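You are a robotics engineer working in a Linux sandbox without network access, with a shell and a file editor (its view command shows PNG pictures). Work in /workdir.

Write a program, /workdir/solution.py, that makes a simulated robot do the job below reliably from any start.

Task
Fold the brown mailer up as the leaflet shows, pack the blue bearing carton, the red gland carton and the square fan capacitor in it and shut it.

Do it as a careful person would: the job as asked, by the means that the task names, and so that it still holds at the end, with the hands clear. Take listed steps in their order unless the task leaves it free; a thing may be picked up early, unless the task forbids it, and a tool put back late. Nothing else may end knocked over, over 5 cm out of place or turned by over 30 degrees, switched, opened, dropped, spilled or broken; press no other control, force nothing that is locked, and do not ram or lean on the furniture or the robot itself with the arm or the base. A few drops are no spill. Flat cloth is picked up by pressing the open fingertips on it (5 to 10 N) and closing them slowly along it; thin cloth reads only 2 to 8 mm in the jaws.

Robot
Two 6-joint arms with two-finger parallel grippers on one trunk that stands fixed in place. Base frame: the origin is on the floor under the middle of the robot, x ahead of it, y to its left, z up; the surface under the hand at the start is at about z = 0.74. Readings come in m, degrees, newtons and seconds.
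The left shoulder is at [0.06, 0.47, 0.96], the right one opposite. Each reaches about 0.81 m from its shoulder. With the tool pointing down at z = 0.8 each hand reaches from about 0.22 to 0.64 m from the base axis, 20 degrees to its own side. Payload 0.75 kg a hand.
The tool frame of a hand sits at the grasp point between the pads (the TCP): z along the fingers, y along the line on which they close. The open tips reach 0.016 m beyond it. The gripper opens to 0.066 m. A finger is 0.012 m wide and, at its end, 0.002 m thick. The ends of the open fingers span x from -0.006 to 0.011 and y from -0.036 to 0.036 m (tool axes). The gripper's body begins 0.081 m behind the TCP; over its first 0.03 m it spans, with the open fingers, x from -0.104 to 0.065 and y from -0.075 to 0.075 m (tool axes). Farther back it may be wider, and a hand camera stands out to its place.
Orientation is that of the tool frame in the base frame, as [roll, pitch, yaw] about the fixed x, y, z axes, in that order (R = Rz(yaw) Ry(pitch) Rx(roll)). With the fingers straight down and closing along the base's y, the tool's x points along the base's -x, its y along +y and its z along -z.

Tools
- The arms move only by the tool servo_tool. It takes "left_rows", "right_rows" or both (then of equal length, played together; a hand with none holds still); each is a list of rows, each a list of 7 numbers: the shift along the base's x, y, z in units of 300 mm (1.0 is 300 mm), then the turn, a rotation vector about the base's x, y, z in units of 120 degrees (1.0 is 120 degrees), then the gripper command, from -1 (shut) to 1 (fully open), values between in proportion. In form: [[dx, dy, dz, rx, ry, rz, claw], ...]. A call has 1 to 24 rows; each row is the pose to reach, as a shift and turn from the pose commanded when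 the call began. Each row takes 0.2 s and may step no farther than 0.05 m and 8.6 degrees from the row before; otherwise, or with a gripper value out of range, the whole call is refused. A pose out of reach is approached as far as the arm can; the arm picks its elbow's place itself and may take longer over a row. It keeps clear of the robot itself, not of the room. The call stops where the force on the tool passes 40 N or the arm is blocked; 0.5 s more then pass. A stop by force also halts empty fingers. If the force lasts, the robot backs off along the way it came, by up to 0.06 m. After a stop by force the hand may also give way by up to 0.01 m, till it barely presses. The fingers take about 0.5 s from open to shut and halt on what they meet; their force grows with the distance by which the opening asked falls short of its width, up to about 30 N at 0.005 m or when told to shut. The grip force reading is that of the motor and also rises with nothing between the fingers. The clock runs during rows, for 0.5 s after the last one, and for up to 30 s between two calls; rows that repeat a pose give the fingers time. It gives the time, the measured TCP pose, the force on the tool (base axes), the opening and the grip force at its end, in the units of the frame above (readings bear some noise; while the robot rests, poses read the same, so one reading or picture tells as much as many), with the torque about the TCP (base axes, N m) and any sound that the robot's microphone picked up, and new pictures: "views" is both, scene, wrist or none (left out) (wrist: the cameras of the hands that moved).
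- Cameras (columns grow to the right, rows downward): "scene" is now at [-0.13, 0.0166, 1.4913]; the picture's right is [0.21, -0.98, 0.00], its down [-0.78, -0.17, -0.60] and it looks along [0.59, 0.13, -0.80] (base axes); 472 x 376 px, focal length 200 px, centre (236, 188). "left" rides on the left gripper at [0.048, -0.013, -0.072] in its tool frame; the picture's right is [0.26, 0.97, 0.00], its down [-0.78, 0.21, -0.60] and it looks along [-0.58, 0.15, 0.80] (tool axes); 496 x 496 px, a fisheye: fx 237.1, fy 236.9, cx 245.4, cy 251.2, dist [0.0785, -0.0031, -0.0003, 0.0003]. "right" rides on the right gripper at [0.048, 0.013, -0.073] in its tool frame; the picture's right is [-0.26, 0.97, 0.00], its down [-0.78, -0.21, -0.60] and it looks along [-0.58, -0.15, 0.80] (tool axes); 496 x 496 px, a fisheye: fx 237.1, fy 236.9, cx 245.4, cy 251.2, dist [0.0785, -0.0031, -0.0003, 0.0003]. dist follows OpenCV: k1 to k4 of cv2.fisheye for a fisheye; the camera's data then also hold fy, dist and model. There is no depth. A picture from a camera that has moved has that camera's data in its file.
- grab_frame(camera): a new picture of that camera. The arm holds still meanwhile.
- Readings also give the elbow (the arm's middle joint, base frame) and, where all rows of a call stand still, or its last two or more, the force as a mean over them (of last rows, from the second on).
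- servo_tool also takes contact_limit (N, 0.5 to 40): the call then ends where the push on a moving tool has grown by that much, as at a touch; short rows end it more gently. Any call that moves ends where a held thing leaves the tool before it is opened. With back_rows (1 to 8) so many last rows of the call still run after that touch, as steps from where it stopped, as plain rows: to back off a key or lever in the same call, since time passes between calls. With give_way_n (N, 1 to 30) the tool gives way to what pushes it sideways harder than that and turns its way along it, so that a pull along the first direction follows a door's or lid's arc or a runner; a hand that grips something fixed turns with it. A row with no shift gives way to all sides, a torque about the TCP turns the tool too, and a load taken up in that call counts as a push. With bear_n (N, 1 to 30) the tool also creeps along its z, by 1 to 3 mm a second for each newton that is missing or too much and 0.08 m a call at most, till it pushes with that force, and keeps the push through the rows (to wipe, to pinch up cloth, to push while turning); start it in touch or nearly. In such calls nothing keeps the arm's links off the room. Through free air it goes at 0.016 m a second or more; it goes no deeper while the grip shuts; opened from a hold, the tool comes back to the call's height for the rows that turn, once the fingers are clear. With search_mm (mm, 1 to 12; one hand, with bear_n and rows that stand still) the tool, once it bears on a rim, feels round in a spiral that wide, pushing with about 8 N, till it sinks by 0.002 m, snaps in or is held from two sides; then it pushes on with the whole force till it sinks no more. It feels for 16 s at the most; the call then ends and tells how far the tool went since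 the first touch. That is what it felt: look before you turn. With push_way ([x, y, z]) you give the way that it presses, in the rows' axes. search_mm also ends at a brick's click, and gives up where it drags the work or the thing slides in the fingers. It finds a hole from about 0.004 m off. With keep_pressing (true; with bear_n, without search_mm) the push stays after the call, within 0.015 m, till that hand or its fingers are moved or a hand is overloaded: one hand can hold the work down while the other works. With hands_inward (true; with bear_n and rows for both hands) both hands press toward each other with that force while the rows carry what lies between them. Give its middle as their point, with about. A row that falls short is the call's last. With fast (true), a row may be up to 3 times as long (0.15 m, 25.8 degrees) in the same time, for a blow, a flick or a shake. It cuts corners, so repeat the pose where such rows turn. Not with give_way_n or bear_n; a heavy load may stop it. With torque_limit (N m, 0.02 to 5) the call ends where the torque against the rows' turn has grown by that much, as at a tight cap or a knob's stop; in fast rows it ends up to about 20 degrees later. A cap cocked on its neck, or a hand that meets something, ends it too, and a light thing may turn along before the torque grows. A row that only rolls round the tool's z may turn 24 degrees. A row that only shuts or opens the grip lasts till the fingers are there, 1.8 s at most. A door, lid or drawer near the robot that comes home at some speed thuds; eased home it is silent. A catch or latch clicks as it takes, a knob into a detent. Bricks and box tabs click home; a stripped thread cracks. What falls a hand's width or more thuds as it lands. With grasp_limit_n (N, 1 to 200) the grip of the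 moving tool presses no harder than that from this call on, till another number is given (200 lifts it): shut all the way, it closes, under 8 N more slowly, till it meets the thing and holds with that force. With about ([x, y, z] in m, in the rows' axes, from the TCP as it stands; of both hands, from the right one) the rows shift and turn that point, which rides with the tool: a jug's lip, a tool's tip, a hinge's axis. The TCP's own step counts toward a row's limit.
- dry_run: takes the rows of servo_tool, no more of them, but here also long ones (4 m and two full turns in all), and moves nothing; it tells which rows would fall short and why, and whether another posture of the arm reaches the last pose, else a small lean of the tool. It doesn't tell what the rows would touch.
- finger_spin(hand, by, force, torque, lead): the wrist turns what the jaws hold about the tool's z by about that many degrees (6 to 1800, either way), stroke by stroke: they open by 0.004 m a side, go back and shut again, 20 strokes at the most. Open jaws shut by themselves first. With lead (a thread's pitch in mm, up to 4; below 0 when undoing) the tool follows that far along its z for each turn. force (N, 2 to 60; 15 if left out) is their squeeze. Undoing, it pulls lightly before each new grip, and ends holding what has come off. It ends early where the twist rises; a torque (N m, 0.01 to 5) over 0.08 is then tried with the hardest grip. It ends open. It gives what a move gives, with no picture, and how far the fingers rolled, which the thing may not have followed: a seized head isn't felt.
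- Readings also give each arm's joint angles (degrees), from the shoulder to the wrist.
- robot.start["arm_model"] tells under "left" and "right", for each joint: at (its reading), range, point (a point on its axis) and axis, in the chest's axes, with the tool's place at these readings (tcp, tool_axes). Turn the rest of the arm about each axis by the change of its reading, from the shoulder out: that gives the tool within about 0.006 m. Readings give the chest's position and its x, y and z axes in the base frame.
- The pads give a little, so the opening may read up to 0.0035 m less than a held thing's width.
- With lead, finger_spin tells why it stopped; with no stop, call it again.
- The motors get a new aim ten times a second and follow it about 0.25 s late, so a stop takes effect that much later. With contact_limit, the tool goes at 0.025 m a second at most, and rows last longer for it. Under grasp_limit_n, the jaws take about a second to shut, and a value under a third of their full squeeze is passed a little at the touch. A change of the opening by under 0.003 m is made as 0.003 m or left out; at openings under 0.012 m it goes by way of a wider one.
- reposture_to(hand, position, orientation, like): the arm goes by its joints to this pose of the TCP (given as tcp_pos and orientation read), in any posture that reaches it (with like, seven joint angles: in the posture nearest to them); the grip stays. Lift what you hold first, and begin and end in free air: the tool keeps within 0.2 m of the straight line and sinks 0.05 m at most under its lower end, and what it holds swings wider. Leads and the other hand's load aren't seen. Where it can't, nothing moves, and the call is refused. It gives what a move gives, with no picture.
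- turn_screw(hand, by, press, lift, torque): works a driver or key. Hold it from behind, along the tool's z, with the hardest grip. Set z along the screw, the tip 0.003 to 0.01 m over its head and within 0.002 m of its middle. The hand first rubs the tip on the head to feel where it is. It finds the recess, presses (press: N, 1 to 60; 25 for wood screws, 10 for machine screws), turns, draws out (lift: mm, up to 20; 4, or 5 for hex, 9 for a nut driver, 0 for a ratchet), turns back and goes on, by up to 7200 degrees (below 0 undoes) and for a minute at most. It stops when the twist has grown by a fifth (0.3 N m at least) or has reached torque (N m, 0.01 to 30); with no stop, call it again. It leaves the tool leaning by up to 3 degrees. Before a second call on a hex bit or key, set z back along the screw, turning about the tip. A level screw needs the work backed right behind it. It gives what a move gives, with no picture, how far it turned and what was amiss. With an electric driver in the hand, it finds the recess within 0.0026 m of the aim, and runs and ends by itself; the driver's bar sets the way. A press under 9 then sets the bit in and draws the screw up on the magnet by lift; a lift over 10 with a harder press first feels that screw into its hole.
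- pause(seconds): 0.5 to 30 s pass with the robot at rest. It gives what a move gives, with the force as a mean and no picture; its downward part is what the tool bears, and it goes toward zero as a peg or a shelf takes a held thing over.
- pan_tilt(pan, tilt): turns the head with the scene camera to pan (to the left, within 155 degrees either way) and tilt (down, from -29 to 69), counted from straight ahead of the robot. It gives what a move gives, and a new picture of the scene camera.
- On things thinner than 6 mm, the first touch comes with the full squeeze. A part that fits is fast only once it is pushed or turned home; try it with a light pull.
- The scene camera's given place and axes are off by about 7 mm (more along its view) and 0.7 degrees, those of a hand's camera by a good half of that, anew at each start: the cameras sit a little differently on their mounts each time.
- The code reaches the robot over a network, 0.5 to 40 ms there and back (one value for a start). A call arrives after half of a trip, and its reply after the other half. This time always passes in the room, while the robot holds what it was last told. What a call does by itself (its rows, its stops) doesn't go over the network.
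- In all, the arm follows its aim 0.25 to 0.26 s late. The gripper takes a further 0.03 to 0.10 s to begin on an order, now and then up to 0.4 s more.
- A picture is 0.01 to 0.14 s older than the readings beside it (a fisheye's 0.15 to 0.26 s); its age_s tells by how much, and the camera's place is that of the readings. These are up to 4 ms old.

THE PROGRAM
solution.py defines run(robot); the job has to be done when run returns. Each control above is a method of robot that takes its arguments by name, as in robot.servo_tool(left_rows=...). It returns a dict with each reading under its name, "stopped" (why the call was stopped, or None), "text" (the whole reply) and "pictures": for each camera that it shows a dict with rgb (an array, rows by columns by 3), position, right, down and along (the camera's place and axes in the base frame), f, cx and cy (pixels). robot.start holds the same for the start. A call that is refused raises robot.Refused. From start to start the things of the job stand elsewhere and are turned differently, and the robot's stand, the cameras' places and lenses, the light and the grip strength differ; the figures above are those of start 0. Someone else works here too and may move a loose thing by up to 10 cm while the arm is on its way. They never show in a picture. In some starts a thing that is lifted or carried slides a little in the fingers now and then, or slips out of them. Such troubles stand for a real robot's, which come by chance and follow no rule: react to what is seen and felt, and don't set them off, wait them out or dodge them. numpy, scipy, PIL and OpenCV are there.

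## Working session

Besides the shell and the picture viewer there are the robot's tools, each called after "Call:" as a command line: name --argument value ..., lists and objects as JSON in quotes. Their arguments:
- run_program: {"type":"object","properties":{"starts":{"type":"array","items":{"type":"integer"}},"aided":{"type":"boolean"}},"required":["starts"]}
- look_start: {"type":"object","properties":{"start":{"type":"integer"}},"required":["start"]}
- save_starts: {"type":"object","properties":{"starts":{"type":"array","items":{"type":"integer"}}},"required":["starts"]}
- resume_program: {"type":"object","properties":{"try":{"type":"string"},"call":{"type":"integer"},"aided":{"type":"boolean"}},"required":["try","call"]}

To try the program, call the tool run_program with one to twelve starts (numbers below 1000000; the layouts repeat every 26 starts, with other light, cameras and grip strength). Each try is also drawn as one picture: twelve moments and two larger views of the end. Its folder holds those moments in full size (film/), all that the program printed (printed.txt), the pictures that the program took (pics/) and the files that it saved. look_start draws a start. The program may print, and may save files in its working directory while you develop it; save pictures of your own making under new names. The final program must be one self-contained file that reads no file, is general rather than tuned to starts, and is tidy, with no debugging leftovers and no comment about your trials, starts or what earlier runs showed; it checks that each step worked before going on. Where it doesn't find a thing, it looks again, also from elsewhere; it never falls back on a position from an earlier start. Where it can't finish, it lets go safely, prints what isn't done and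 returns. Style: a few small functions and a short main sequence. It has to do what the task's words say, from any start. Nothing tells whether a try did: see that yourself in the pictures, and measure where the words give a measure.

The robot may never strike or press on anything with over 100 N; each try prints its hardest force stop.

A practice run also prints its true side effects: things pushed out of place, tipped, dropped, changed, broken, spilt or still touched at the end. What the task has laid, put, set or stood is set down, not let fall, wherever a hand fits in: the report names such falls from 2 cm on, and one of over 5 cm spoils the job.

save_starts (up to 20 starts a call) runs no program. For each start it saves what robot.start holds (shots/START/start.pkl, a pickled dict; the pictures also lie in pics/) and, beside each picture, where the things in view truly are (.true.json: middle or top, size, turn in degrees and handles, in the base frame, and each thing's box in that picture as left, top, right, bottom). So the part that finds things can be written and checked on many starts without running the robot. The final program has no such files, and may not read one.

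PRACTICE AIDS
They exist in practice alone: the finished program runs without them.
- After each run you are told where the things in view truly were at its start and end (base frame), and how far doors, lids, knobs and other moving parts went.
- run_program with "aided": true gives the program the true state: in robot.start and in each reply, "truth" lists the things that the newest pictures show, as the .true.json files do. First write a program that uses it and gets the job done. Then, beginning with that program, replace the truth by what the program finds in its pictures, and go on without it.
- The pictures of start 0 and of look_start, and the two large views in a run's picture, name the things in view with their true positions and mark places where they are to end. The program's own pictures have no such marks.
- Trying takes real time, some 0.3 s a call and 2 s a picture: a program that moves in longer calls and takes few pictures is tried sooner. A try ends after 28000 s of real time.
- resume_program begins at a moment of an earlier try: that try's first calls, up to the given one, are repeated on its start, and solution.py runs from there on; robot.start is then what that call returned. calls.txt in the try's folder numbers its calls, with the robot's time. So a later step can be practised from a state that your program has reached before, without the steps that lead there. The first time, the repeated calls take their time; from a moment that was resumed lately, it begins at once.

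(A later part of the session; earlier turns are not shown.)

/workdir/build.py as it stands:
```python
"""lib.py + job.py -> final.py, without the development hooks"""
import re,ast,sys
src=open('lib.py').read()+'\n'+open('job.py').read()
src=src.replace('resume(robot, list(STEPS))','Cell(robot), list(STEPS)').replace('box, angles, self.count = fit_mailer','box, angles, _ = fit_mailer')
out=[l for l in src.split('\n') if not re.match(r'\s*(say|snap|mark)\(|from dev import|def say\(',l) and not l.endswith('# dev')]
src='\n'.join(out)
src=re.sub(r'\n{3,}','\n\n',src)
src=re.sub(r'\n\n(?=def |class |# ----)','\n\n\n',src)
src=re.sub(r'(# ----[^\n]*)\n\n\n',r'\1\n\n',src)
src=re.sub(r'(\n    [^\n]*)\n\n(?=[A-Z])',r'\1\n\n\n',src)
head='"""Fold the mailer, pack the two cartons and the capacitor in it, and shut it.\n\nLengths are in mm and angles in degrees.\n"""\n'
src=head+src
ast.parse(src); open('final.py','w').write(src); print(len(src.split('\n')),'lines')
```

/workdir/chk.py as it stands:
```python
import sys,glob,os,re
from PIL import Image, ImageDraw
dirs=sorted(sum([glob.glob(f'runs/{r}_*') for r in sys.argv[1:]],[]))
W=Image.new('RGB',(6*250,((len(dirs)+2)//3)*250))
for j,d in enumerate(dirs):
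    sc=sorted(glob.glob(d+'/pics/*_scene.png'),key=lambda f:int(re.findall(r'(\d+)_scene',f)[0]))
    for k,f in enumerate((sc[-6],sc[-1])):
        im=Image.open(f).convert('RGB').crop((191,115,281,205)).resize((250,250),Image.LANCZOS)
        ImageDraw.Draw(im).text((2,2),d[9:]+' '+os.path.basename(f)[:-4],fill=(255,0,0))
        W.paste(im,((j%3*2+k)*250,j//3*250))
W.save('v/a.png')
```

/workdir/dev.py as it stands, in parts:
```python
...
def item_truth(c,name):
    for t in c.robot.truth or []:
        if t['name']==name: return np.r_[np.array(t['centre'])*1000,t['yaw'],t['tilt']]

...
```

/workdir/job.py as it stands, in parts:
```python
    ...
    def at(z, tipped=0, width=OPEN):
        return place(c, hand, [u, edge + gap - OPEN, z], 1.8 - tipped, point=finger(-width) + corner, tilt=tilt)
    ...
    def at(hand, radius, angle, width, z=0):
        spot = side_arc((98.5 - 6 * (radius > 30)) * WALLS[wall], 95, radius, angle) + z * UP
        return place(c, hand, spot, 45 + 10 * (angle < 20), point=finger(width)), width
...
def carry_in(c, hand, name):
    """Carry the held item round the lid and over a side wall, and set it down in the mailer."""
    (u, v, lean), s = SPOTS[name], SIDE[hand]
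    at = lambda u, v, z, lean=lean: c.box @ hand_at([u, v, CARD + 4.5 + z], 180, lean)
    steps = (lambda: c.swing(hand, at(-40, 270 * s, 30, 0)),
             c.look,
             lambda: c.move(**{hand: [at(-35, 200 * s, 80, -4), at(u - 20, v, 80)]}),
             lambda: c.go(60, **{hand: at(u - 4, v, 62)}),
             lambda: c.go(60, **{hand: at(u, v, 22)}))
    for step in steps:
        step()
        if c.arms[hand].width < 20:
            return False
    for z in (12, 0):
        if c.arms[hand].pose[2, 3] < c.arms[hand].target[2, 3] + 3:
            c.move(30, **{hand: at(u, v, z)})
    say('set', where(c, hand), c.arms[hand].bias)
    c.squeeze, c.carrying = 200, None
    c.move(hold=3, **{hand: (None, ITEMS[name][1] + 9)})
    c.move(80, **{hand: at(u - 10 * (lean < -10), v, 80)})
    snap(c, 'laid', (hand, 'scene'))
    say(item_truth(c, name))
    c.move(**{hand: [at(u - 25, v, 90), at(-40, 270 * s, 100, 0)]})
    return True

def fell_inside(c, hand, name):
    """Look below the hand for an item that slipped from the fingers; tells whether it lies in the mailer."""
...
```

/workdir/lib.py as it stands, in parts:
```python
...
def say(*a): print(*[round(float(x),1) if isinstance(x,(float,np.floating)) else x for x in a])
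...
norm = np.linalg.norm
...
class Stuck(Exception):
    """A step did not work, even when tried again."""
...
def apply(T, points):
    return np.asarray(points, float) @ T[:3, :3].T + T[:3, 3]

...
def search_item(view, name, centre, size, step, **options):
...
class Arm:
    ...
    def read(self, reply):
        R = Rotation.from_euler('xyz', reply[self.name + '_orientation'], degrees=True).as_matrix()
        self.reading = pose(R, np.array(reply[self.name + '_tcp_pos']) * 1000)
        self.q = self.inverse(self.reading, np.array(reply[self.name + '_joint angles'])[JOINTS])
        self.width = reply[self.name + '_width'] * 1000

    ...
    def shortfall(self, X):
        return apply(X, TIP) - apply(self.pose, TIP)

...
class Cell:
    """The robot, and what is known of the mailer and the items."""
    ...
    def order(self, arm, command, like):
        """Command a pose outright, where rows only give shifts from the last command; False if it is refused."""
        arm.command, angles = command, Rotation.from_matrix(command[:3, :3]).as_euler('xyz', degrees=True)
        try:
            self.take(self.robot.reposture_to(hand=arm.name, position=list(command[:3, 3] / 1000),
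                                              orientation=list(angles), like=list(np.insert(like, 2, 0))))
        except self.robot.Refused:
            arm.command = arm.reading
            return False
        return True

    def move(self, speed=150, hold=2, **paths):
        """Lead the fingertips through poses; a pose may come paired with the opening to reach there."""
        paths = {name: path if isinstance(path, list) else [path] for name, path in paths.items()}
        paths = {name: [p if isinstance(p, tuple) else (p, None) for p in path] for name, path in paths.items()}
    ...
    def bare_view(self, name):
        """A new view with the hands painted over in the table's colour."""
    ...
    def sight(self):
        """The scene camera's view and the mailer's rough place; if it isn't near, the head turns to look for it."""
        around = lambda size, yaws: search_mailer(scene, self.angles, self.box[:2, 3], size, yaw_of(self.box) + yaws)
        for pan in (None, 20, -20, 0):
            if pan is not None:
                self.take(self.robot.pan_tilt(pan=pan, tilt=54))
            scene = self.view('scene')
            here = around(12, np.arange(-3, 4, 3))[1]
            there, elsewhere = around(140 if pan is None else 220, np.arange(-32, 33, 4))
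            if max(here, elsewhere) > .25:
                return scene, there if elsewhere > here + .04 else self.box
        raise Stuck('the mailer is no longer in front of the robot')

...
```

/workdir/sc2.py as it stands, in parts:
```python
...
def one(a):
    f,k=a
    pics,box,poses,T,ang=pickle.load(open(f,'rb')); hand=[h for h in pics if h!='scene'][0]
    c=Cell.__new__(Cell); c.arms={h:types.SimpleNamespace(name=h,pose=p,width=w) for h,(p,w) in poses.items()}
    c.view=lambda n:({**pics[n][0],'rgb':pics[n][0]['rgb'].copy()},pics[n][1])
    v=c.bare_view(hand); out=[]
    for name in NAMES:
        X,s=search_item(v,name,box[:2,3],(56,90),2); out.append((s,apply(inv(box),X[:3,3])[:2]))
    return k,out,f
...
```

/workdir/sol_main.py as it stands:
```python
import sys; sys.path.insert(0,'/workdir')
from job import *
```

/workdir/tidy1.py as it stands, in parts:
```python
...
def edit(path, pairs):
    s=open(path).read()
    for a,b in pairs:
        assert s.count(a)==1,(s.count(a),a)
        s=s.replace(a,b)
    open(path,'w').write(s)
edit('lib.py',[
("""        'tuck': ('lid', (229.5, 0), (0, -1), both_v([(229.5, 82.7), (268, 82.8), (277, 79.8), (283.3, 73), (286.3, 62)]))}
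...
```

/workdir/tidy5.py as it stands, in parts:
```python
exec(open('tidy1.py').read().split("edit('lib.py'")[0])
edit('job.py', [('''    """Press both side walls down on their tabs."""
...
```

```bash
cd /workdir && sed -i 's/if max(here, elsewhere) > .25:/if max(here, elsewhere) > .2:/' lib.py && sed -i "s/X,s=search_item(v,name,box\[:2,3\],(56,90),2)/X,s=search_item(v,name,apply(box,[*SPOTS[name][:2],0])[:2],16,1)/; s/S=p.map(slide_score.*/S=[0]/" sc2.py && timeout 560 python3 sc2.py
```

```text
slide [0]
blue bearing carton 17 there [0.79, 0.81, 0.81, 0.81] absent [] [-23. -35.] [-16. -30.]
red gland carton 17 there [0.74, 0.76, 0.78, 0.79] absent [0.0, 0.0, 0.0, 0.0] [-25.  27.] [-17.  34.]
square fan capacitor 17 there [0.49, 0.51, 0.52, 0.52] absent [0.02, 0.02, 0.03, 0.03] [23. -4.] [31.  7.]
```

```bash
cd /workdir && cat > tidy6.py <<'EOF'
exec(open('tidy1.py').read().split("edit('lib.py'")[0])
edit('job.py', [('''    """Carry the held item round the lid and over a side wall, and set it down in the mailer."""
''','''    """Carry the held item round the lid and over a side wall and set it down; tells whether it is seen at its spot."""
'''),('''            return False
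    for z in (12, 0):
''','''            return False
    if norm(c.arms[hand].shortfall(at(u, v, 22))[:2]) > 15:
        c.move(**{hand: [at(u - 10, v, 80), at(-40, 270 * s, 80, 0)]})
        raise Stuck(f'the {hand} hand did not reach into the mailer')
    for z in (12, 0):
'''),('''    say(item_truth(c, name))
    c.move(**{hand: [at(u - 25, v, 90), at(-40, 270 * s, 100, 0)]})
''','''    say(item_truth(c, name))
    if search_item(c.bare_view(hand), name, apply(c.box, [u, v, 0])[:2], 16, 1)[1] < .25:
        return False
    c.move(**{hand: [at(u - 25, v, 90), at(-40, 270 * s, 100, 0)]})
''')])
EOF
python3 tidy6.py && python3 build.py && cp final.py solution.py && awk 'length>120' solution.py; python3 -c "import solution"; grep -h "^set " runs/06[1-3]_*/log.txt | python3 -c "
import sys,re,numpy as np
P=np.array([[float(x) for x in re.findall(r'-?\d+\.?\d*',l)[:3]] for l in sys.stdin]); d=np.min([np.hypot(P[:,0]-u,abs(P[:,1])-v) for u,v in ((-18,32),(28,0))],0); print(len(d),d.max())"; RUN=063_start20 UNTIL=11 timeout 500 python3 fake.py s7 2>&1 | tail -5 | cut -c1-200
```

```text
1587 lines
51 6.989277502002621
               ~~~~^^^^^^^
  File "/workdir/solution.py", line 500, in __init__
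    self.robot, self.reply = robot, robot.start
                                    ^^^^^^^^^^^
AttributeError: 'FakeRobot' object has no attribute 'start'
```

```bash
cd /workdir && grep -n "solution\|import" fake.py | head; cp sol_main.py solution.py; RUN=063_start20 UNTIL=11 timeout 500 python3 fake.py s7 2>&1 | tail -5 | cut -c1-200; cp final.py solution.py; cmp final.py solution.py
```

```text
1:"""offline kinematic check of solution.run from a checkpoint"""
2:import os,sys,pickle,glob,numpy as np,lib,dev
3:from lib import *
31:    from scipy.spatial import cKDTree
40:        import traceback
41:        fr=[f for f in traceback.extract_stack() if f.filename.endswith(('job.py','solution.py'))][-1]
82:    import job
99:    import job; job.Cell=lambda r:c
100:    import solution; solution.run(c.robot)
  seat_sides:511 {'l dq': 22, 'r dq': 22}
MARK s8 10
MARK s9 36
MARK s10 59
MARK s11 87
```

```bash
cd /workdir && python3 build.py && cp final.py solution.py && cp final.py final_076.py && python3 -c "import solution; print('ok')"
```

```text
1587 lines
ok
```

Call:
run_program --starts '[2620,2624,2625,2600,2601,2603]'

```text
start 2620: the program ran to its end; ended at 1336 s after 816 calls; force stops 0; side effects: none; picture: runs/076_start2620/film.png
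truly, at the start (base frame, m): brown mailer middle [0.343, 0.167, 0.741], turned -88.0 degrees; blue bearing carton middle [0.515, 0.432, 0.748], turned 52.0 degrees; brown mailer inside top [0.347, 0.167, 0.743], turned -88.0 degrees; red gland carton middle [0.44, 0.436, 0.749], turned 166.0 degrees; square fan capacitor middle [0.355, -0.321, 0.748], turned 63.0 degrees; brown mailer right front ear middle [0.261, 0.044, 0.741], turned to -0.0 degrees (shut 90.0, open 0.0); brown mailer right outer wall middle [0.348, 0.037, 0.741], turned to -0.0 degrees (shut 90.0, open 0.0); brown mailer right wall top middle [0.349, 0.002, 0.741], turned to 0.0 degrees (shut 90.0, open 0.0); brown mailer right inner wall middle [0.35, -0.032, 0.741], turned to 0.0 degrees (shut 90.0, open 0.0); brown mailer front wall middle [0.255, 0.164, 0.741], turned to -0.0 degrees (shut 90.0, open 0.0); brown mailer right back ear middle [0.434, 0.05, 0.741], turned to 0.0 degrees (shut 90.0, open 0.0); brown mailer back wall middle [0.431, 0.17, 0.741], turned to -0.0 degrees (shut 90.0, open 0.0); brown mailer right lid wing middle [0.522, 0.063, 0.741], turned to 0.0 degrees (shut 90.0, open 0.0); brown mailer left inner wall middle [0.336, 0.366, 0.741], turned to 0.0 degrees (shut 90.0, open 0.0); brown mailer left front ear middle [0.252, 0.284, 0.741], turned to -0.0 degrees (shut 90.0, open 0.0); brown mailer left wall top middle [0.337, 0.332, 0.741], turned to 0.0 degrees (shut 90.0, open 0.0)
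truly, at the end (base frame, m): blue motor stator middle [0.438, -0.69, 0.765], turned -90.0 degrees; drive end shield middle [0.365, -0.78, 0.779], turned -90.0 degrees; brown mailer left wall top middle [0.408, 0.103, 0.805], turned to 88.6 degrees (shut 90.0, open 0.0); brown mailer right wall top middle [0.4, -0.087, 0.804], turned to 92.8 degrees (shut 90.0, open 0.0); brown mailer left outer wall middle [0.409, 0.106, 0.773], turned to 89.6 degrees (shut 90.0, open 0.0); brown mailer left inner wall middle [0.408, 0.099, 0.774], turned to 90.7 degrees (shut 90.0, open 0.0); brown mailer left lid wing middle [0.409, 0.095, 0.779], turned to 89.0 degrees (shut 90.0, open 0.0); brown mailer right outer wall middle [0.4, -0.091, 0.773], turned to 89.6 degrees (shut 90.0, open 0.0); brown mailer right inner wall middle [0.4, -0.083, 0.773], turned to 86.6 degrees (shut 90.0, open 0.0)
truly, parts that move: brown mailer right front ear turns from 90 (shut) to 0 (open) degrees: -0 at the start, -75.1 to 172 on the way, 89.5 at the end; brown mailer right outer wall turns from 90 (shut) to 0 (open) degrees: -0 at the start, -0.1 to 90.4 on the way, 89.6 at the end; brown mailer right wall top turns from 90 (shut) to 0 (open) degrees: 0 at the start, -0.5 to 99.2 on the way, 92.8 at the end; brown mailer right inner wall turns from 90 (shut) to 0 (open) degrees: 0 at the start, 0 to 112.2 on the way, 86.6 at the end; brown mailer front wall turns from 90 (shut) to 0 (open) degrees: -0 at the start, -0.1 to 161.2 on the way, 89.3 at the end; brown mailer right back ear turns from 90 (shut) to 0 (open) degrees: 0 at the start, -35.1 to 171 on the way, 89.5 at the end; brown mailer back wall turns from 90 (shut) to 0 (open) degrees: -0 at the start, -0.3 to 150.4 on the way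, 91.2 at the end; brown mailer right lid wing turns from 90 (shut) to 0 (open) degrees: 0 at the start, -9.1 to 101.5 on the way, 89 at the end

start 2624: the program ran to its end; ended at 1395 s after 861 calls; force stops 0; side effects: none; picture: runs/076_start2624/film.png
truly, at the start (base frame, m): brown mailer middle [0.313, -0.127, 0.741], turned -118.0 degrees; blue bearing carton middle [0.569, 0.15, 0.748], turned 62.0 degrees; brown mailer inside top [0.316, -0.129, 0.743], turned -118.0 degrees; red gland carton middle [0.495, 0.129, 0.749], turned -82.0 degrees; square fan capacitor middle [0.354, -0.366, 0.748], turned 117.0 degrees; brown mailer right lid wing middle [0.417, -0.306, 0.741], turned to 0.0 degrees (shut 90.0, open 0.0); brown mailer right back ear middle [0.334, -0.274, 0.741], turned to 0.0 degrees (shut 90.0, open 0.0); brown mailer lid middle [0.467, -0.208, 0.741], turned to -0.0 degrees (shut 90.0, open 0.0); brown mailer left inner wall middle [0.405, 0.049, 0.741], turned to 0.0 degrees (shut 90.0, open 0.0); brown mailer left front ear middle [0.292, 0.019, 0.741], turned to -0.0 degrees (shut 90.0, open 0.0); brown mailer left wall top middle [0.389, 0.019, 0.741], turned to 0.0 degrees (shut 90.0, open 0.0); brown mailer back wall middle [0.391, -0.168, 0.741], turned to -0.0 degrees (shut 90.0, open 0.0); brown mailer left outer wall middle [0.373, -0.012, 0.741], turned to -0.0 degrees (shut 90.0, open 0.0); brown mailer tuck flap middle [0.541, -0.247, 0.741], turned to -0.0 degrees (shut 90.0, open 0.0); brown mailer right outer wall middle [0.253, -0.243, 0.741], turned to -0.0 degrees (shut 90.0, open 0.0); brown mailer right wall top middle [0.236, -0.273, 0.741], turned to 0.0 degrees (shut 90.0, open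 0.0)
truly, at the end (base frame, m): brown mailer left wall top middle [0.414, 0.107, 0.804], turned to 91.3 degrees (shut 90.0, open 0.0); brown mailer left outer wall middle [0.414, 0.111, 0.773], turned to 89.6 degrees (shut 90.0, open 0.0); brown mailer left inner wall middle [0.414, 0.104, 0.773], turned to 88.1 degrees (shut 90.0, open 0.0); brown mailer left lid wing middle [0.415, 0.1, 0.779], turned to 89.0 degrees (shut 90.0, open 0.0); brown mailer right wall top middle [0.409, -0.083, 0.805], turned to 89.9 degrees (shut 90.0, open 0.0); brown mailer right outer wall middle [0.409, -0.086, 0.773], turned to 89.6 degrees (shut 90.0, open 0.0); brown mailer right inner wall middle [0.409, -0.079, 0.774], turned to 89.4 degrees (shut 90.0, open 0.0)
truly, parts that move: brown mailer right lid wing turns from 90 (shut) to 0 (open) degrees: 0 at the start, -4.9 to 93.4 on the way, 89 at the end; brown mailer right back ear turns from 90 (shut) to 0 (open) degrees: 0 at the start, -33.6 to 169.3 on the way, 89.5 at the end; brown mailer lid turns from 90 (shut) to 0 (open) degrees: -0 at the start, -1.2 to 91.4 on the way, 91.4 at the end; brown mailer left inner wall turns from 90 (shut) to 0 (open) degrees: 0 at the start, 0 to 112.7 on the way, 88.1 at the end; brown mailer left front ear turns from 90 (shut) to 0 (open) degrees: -0 at the start, -75.8 to 172 on the way, 89.5 at the end; brown mailer left wall top turns from 90 (shut) to 0 (open) degrees: 0 at the start, -0.5 to 98.6 on the way, 91.3 at the end; brown mailer back wall turns from 90 (shut) to 0 (open) degrees: -0 at the start, -0.1 to 150.2 on the way, 91 at the end; brown mailer left outer wall turns from 90 (shut) to 0 (open) degrees: -0 at the start, -0.6 to 90.4 on the way, 89.6 at the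 end

start 2625: the program ran to its end; ended at 1409 s after 872 calls; force stops 0; side effects: none; picture: runs/076_start2625/film.png
truly, at the start (base frame, m): brown mailer middle [0.243, 0.058, 0.741], turned -94.0 degrees; blue bearing carton middle [0.4, 0.296, 0.748], turned 110.0 degrees; brown mailer inside top [0.247, 0.058, 0.743], turned -94.0 degrees; red gland carton middle [0.571, 0.367, 0.749], turned 108.0 degrees; square fan capacitor middle [0.488, -0.165, 0.748], turned -101.0 degrees; brown mailer right back ear middle [0.321, -0.068, 0.741], turned to 0.0 degrees (shut 90.0, open 0.0); brown mailer right lid wing middle [0.409, -0.064, 0.741], turned to 0.0 degrees (shut 90.0, open 0.0); brown mailer right outer wall middle [0.234, -0.072, 0.741], turned to -0.0 degrees (shut 90.0, open 0.0); brown mailer back wall middle [0.331, 0.052, 0.741], turned to -0.0 degrees (shut 90.0, open 0.0); brown mailer right wall top middle [0.231, -0.107, 0.741], turned to 0.0 degrees (shut 90.0, open 0.0); brown mailer lid middle [0.417, 0.046, 0.741], turned to -0.0 degrees (shut 90.0, open 0.0); brown mailer right inner wall middle [0.229, -0.141, 0.741], turned to 0.0 degrees (shut 90.0, open 0.0); brown mailer left lid wing middle [0.425, 0.156, 0.741], turned to 0.0 degrees (shut 90.0, open 0.0); brown mailer left back ear middle [0.337, 0.172, 0.741], turned to 0.0 degrees (shut 90.0, open 0.0); brown mailer tuck flap middle [0.499, 0.04, 0.741], turned to -0.0 degrees (shut 90.0, open 0.0); brown mailer right front ear middle [0.148, -0.056, 0.741], turned to -0.0 degrees (shut 90.0, open 0.0)
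truly, at the end (base frame, m): blue motor stator middle [0.338, -0.74, 0.765], turned -90.0 degrees; brown mailer left wall top middle [0.417, 0.101, 0.805], turned to 84.5 degrees (shut 90.0, open 0.0); brown mailer right wall top middle [0.41, -0.09, 0.805], turned to 86.9 degrees (shut 90.0, open 0.0); brown mailer left outer wall middle [0.417, 0.104, 0.773], turned to 89.6 degrees (shut 90.0, open 0.0); brown mailer left lid wing middle [0.418, 0.093, 0.779], turned to 89.0 degrees (shut 90.0, open 0.0); brown mailer right outer wall middle [0.41, -0.093, 0.773], turned to 89.6 degrees (shut 90.0, open 0.0); brown mailer right inner wall middle [0.41, -0.086, 0.774], turned to 92.4 degrees (shut 90.0, open 0.0); drive end shield middle [0.265, -0.83, 0.779], turned -90.0 degrees
truly, parts that move: brown mailer right back ear turns from 90 (shut) to 0 (open) degrees: 0 at the start, -41.9 to 169.4 on the way, 89.5 at the end; brown mailer right lid wing turns from 90 (shut) to 0 (open) degrees: 0 at the start, -4.6 to 95.1 on the way, 89 at the end; brown mailer right outer wall turns from 90 (shut) to 0 (open) degrees: -0 at the start, -2.1 to 90.4 on the way, 89.6 at the end; brown mailer back wall turns from 90 (shut) to 0 (open) degrees: -0 at the start, -0.1 to 150.6 on the way, 91.1 at the end; brown mailer right wall top turns from 90 (shut) to 0 (open) degrees: 0 at the start, -0.6 to 99.3 on the way, 86.9 at the end; brown mailer lid turns from 90 (shut) to 0 (open) degrees: -0 at the start, -1.3 to 91.3 on the way, 91.3 at the end; brown mailer right inner wall turns from 90 (shut) to 0 (open) degrees: 0 at the start, 0 to 111.1 on the way, 92.4 at the end; brown mailer left lid wing turns from 90 (shut) to 0 (open) degrees: 0 at the start, -0.9 to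 96 on the way, 89 at the end

start 2600: the program ran to its end; ended at 1287 s after 773 calls; force stops 0; side effects: none; picture: runs/076_start2600/film.png
truly, at the start (base frame, m): brown mailer middle [0.3, 0.111, 0.741], turned -76.0 degrees; blue bearing carton middle [0.286, 0.407, 0.748], turned 1.0 degrees; brown mailer inside top [0.304, 0.112, 0.743], turned -76.0 degrees; red gland carton middle [0.512, 0.418, 0.749], turned -34.0 degrees; square fan capacitor middle [0.392, -0.282, 0.748], turned 19.0 degrees; brown mailer right front ear middle [0.246, -0.026, 0.741], turned to -0.0 degrees (shut 90.0, open 0.0); brown mailer right outer wall middle [0.332, -0.015, 0.741], turned to -0.0 degrees (shut 90.0, open 0.0); brown mailer right wall top middle [0.341, -0.049, 0.741], turned to 0.0 degrees (shut 90.0, open 0.0); brown mailer right inner wall middle [0.349, -0.082, 0.741], turned to 0.0 degrees (shut 90.0, open 0.0); brown mailer left inner wall middle [0.251, 0.304, 0.741], turned to 0.0 degrees (shut 90.0, open 0.0); brown mailer front wall middle [0.215, 0.09, 0.741], turned to 0.0 degrees (shut 90.0, open 0.0); brown mailer right back ear middle [0.414, 0.016, 0.741], turned to 0.0 degrees (shut 90.0, open 0.0); brown mailer left wall top middle [0.259, 0.271, 0.741], turned to 0.0 degrees (shut 90.0, open 0.0); brown mailer left back ear middle [0.354, 0.249, 0.741], turned to 0.0 degrees (shut 90.0, open 0.0); brown mailer left outer wall middle [0.268, 0.237, 0.741], turned to -0.0 degrees (shut 90.0, open 0.0); brown mailer back wall middle [0.385, 0.133, 0.741], turned to -0.0 degrees (shut 90.0, open 0.0)
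truly, at the end (base frame, m): blue motor stator middle [0.388, -0.79, 0.765], turned -90.0 degrees; brown mailer left wall top middle [0.423, 0.096, 0.805], turned to 85.9 degrees (shut 90.0, open 0.0); brown mailer right wall top middle [0.415, -0.094, 0.805], turned to 82.8 degrees (shut 90.0, open 0.0); brown mailer left outer wall middle [0.423, 0.099, 0.773], turned to 89.6 degrees (shut 90.0, open 0.0); brown mailer right outer wall middle [0.415, -0.097, 0.773], turned to 89.6 degrees (shut 90.0, open 0.0); brown mailer left lid wing middle [0.424, 0.088, 0.779], turned to 89.0 degrees (shut 90.0, open 0.0); brown mailer right inner wall middle [0.415, -0.09, 0.774], turned to 96.5 degrees (shut 90.0, open 0.0)
truly, parts that move: brown mailer right front ear turns from 90 (shut) to 0 (open) degrees: -0 at the start, -75.9 to 172 on the way, 89.5 at the end; brown mailer right outer wall turns from 90 (shut) to 0 (open) degrees: -0 at the start, -0.4 to 90.6 on the way, 89.6 at the end; brown mailer right wall top turns from 90 (shut) to 0 (open) degrees: 0 at the start, -0.3 to 98.2 on the way, 82.8 at the end; brown mailer right inner wall turns from 90 (shut) to 0 (open) degrees: 0 at the start, 0 to 109.1 on the way, 96.5 at the end; brown mailer left inner wall turns from 90 (shut) to 0 (open) degrees: 0 at the start, 0 to 109.7 on the way, 93.5 at the end; brown mailer front wall turns from 90 (shut) to 0 (open) degrees: 0 at the start, -0.2 to 161.5 on the way, 89.2 at the end; brown mailer right back ear turns from 90 (shut) to 0 (open) degrees: 0 at the start, -34.3 to 171.4 on the way, 89.5 at the end; brown mailer left wall top turns from 90 (shut) to 0 (open) degrees: 0 at the start, -0.5 to 98.5 on the way, 85.9 at the end

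start 2601: the program ran to its end; ended at 1423 s after 883 calls; force stops 0; side effects: none; picture: runs/076_start2601/film.png
truly, at the start (base frame, m): brown mailer middle [0.354, -0.069, 0.741], turned -81.0 degrees; blue bearing carton middle [0.52, 0.152, 0.748], turned 26.0 degrees; brown mailer inside top [0.358, -0.069, 0.743], turned -81.0 degrees; red gland carton middle [0.573, 0.282, 0.749], turned 67.0 degrees; square fan capacitor middle [0.471, -0.39, 0.748], turned 141.0 degrees; brown mailer right outer wall middle [0.375, -0.198, 0.741], turned to -0.0 degrees (shut 90.0, open 0.0); brown mailer right wall top middle [0.381, -0.232, 0.741], turned to 0.0 degrees (shut 90.0, open 0.0); brown mailer right back ear middle [0.459, -0.174, 0.741], turned to 0.0 degrees (shut 90.0, open 0.0); brown mailer right inner wall middle [0.386, -0.266, 0.741], turned to 0.0 degrees (shut 90.0, open 0.0); brown mailer right front ear middle [0.288, -0.202, 0.741], turned to -0.0 degrees (shut 90.0, open 0.0); brown mailer back wall middle [0.441, -0.055, 0.741], turned to -0.0 degrees (shut 90.0, open 0.0); brown mailer front wall middle [0.267, -0.084, 0.741], turned to 0.0 degrees (shut 90.0, open 0.0); brown mailer left wall top middle [0.327, 0.093, 0.741], turned to 0.0 degrees (shut 90.0, open 0.0); brown mailer left inner wall middle [0.321, 0.127, 0.741], turned to 0.0 degrees (shut 90.0, open 0.0); brown mailer left outer wall middle [0.332, 0.059, 0.741], turned to -0.0 degrees (shut 90.0, open 0.0); brown mailer right lid wing middle [0.544, -0.15, 0.741], turned to 0.0 degrees (shut 90.0, open 0.0)
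truly, at the end (base frame, m): brown mailer left wall top middle [0.418, 0.107, 0.805], turned to 87.4 degrees (shut 90.0, open 0.0); brown mailer left outer wall middle [0.418, 0.11, 0.773], turned to 89.6 degrees (shut 90.0, open 0.0); brown mailer left lid wing middle [0.419, 0.099, 0.779], turned to 89.0 degrees (shut 90.0, open 0.0); brown mailer right wall top middle [0.413, -0.084, 0.805], turned to 85.6 degrees (shut 90.0, open 0.0); brown mailer right outer wall middle [0.413, -0.087, 0.773], turned to 89.6 degrees (shut 90.0, open 0.0); brown mailer right inner wall middle [0.413, -0.08, 0.774], turned to 93.8 degrees (shut 90.0, open 0.0)
truly, parts that move: brown mailer right outer wall turns from 90 (shut) to 0 (open) degrees: -0 at the start, -0.5 to 90.5 on the way, 89.6 at the end; brown mailer right wall top turns from 90 (shut) to 0 (open) degrees: 0 at the start, -0.1 to 98.8 on the way, 85.6 at the end; brown mailer right back ear turns from 90 (shut) to 0 (open) degrees: 0 at the start, -40.8 to 167.5 on the way, 89.5 at the end; brown mailer right inner wall turns from 90 (shut) to 0 (open) degrees: 0 at the start, 0 to 108 on the way, 93.8 at the end; brown mailer right front ear turns from 90 (shut) to 0 (open) degrees: -0 at the start, -75.8 to 172 on the way, 89.5 at the end; brown mailer back wall turns from 90 (shut) to 0 (open) degrees: -0 at the start, -0.1 to 149.8 on the way, 91.1 at the end; brown mailer front wall turns from 90 (shut) to 0 (open) degrees: 0 at the start, 0 to 161.6 on the way, 89.3 at the end; brown mailer left wall top turns from 90 (shut) to 0 (open) degrees: 0 at the start, 0 to 98.6 on the way, 87.4 at the end

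start 2603: the program ran to its end; ended at 1328 s after 811 calls; force stops 0; side effects: none; picture: runs/076_start2603/film.png
truly, at the start (base frame, m): brown mailer middle [0.31, 0.064, 0.741], turned -115.0 degrees; blue bearing carton middle [0.408, 0.561, 0.748], turned 2.0 degrees; brown mailer inside top [0.314, 0.063, 0.743], turned -115.0 degrees; red gland carton middle [0.365, 0.384, 0.749], turned -91.0 degrees; square fan capacitor middle [0.384, -0.225, 0.748], turned 117.0 degrees; brown mailer right outer wall middle [0.256, -0.054, 0.741], turned to -0.0 degrees (shut 90.0, open 0.0); brown mailer back wall middle [0.39, 0.028, 0.741], turned to -0.0 degrees (shut 90.0, open 0.0); brown mailer right back ear middle [0.339, -0.081, 0.741], turned to 0.0 degrees (shut 90.0, open 0.0); brown mailer front wall middle [0.23, 0.101, 0.741], turned to 0.0 degrees (shut 90.0, open 0.0); brown mailer right wall top middle [0.241, -0.086, 0.741], turned to 0.0 degrees (shut 90.0, open 0.0); brown mailer right front ear middle [0.181, -0.009, 0.741], turned to -0.0 degrees (shut 90.0, open 0.0); brown mailer right inner wall middle [0.227, -0.117, 0.741], turned to 0.0 degrees (shut 90.0, open 0.0); brown mailer lid middle [0.469, -0.008, 0.741], turned to -0.0 degrees (shut 90.0, open 0.0); brown mailer right lid wing middle [0.423, -0.109, 0.741], turned to 0.0 degrees (shut 90.0, open 0.0); brown mailer left outer wall middle [0.364, 0.182, 0.741], turned to -0.0 degrees (shut 90.0, open 0.0); brown mailer left back ear middle [0.439, 0.137, 0.741], turned to 0.0 degrees (shut 90.0, open 0.0)
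truly, at the end (base frame, m): blue motor stator middle [0.338, -0.69, 0.765], turned -90.0 degrees; brown mailer left wall top middle [0.412, 0.107, 0.805], turned to 87.8 degrees (shut 90.0, open 0.0); drive end shield middle [0.265, -0.78, 0.779], turned -90.0 degrees; brown mailer left outer wall middle [0.412, 0.11, 0.773], turned to 89.6 degrees (shut 90.0, open 0.0); brown mailer right wall top middle [0.409, -0.084, 0.805], turned to 86.0 degrees (shut 90.0, open 0.0); brown mailer left lid wing middle [0.413, 0.099, 0.779], turned to 89.0 degrees (shut 90.0, open 0.0); brown mailer right outer wall middle [0.409, -0.087, 0.773], turned to 89.6 degrees (shut 90.0, open 0.0); little yellow capacitor middle [0.445, -0.81, 0.762], turned -90.0 degrees; brown mailer right inner wall middle [0.409, -0.08, 0.774], turned to 93.3 degrees (shut 90.0, open 0.0)
truly, parts that move: brown mailer right outer wall turns from 90 (shut) to 0 (open) degrees: -0 at the start, -0.2 to 90.5 on the way, 89.6 at the end; brown mailer back wall turns from 90 (shut) to 0 (open) degrees: -0 at the start, -0.1 to 150.4 on the way, 91.2 at the end; brown mailer right back ear turns from 90 (shut) to 0 (open) degrees: 0 at the start, -34.1 to 166.4 on the way, 89.5 at the end; brown mailer front wall turns from 90 (shut) to 0 (open) degrees: 0 at the start, 0 to 161.6 on the way, 89.2 at the end; brown mailer right wall top turns from 90 (shut) to 0 (open) degrees: 0 at the start, 0 to 99.5 on the way, 86 at the end; brown mailer right front ear turns from 90 (shut) to 0 (open) degrees: -0 at the start, -76.1 to 172 on the way, 89.5 at the end; brown mailer right inner wall turns from 90 (shut) to 0 (open) degrees: 0 at the start, 0 to 106.6 on the way, 93.3 at the end; brown mailer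 lid turns from 90 (shut) to 0 (open) degrees: -0 at the start, -0.2 to 91.2 on the way, 91.2 at the end
```

```bash
cd /workdir; cat runs/076_*/printed.txt; cmp solution.py final_076.py
```

```text
(no output)
```

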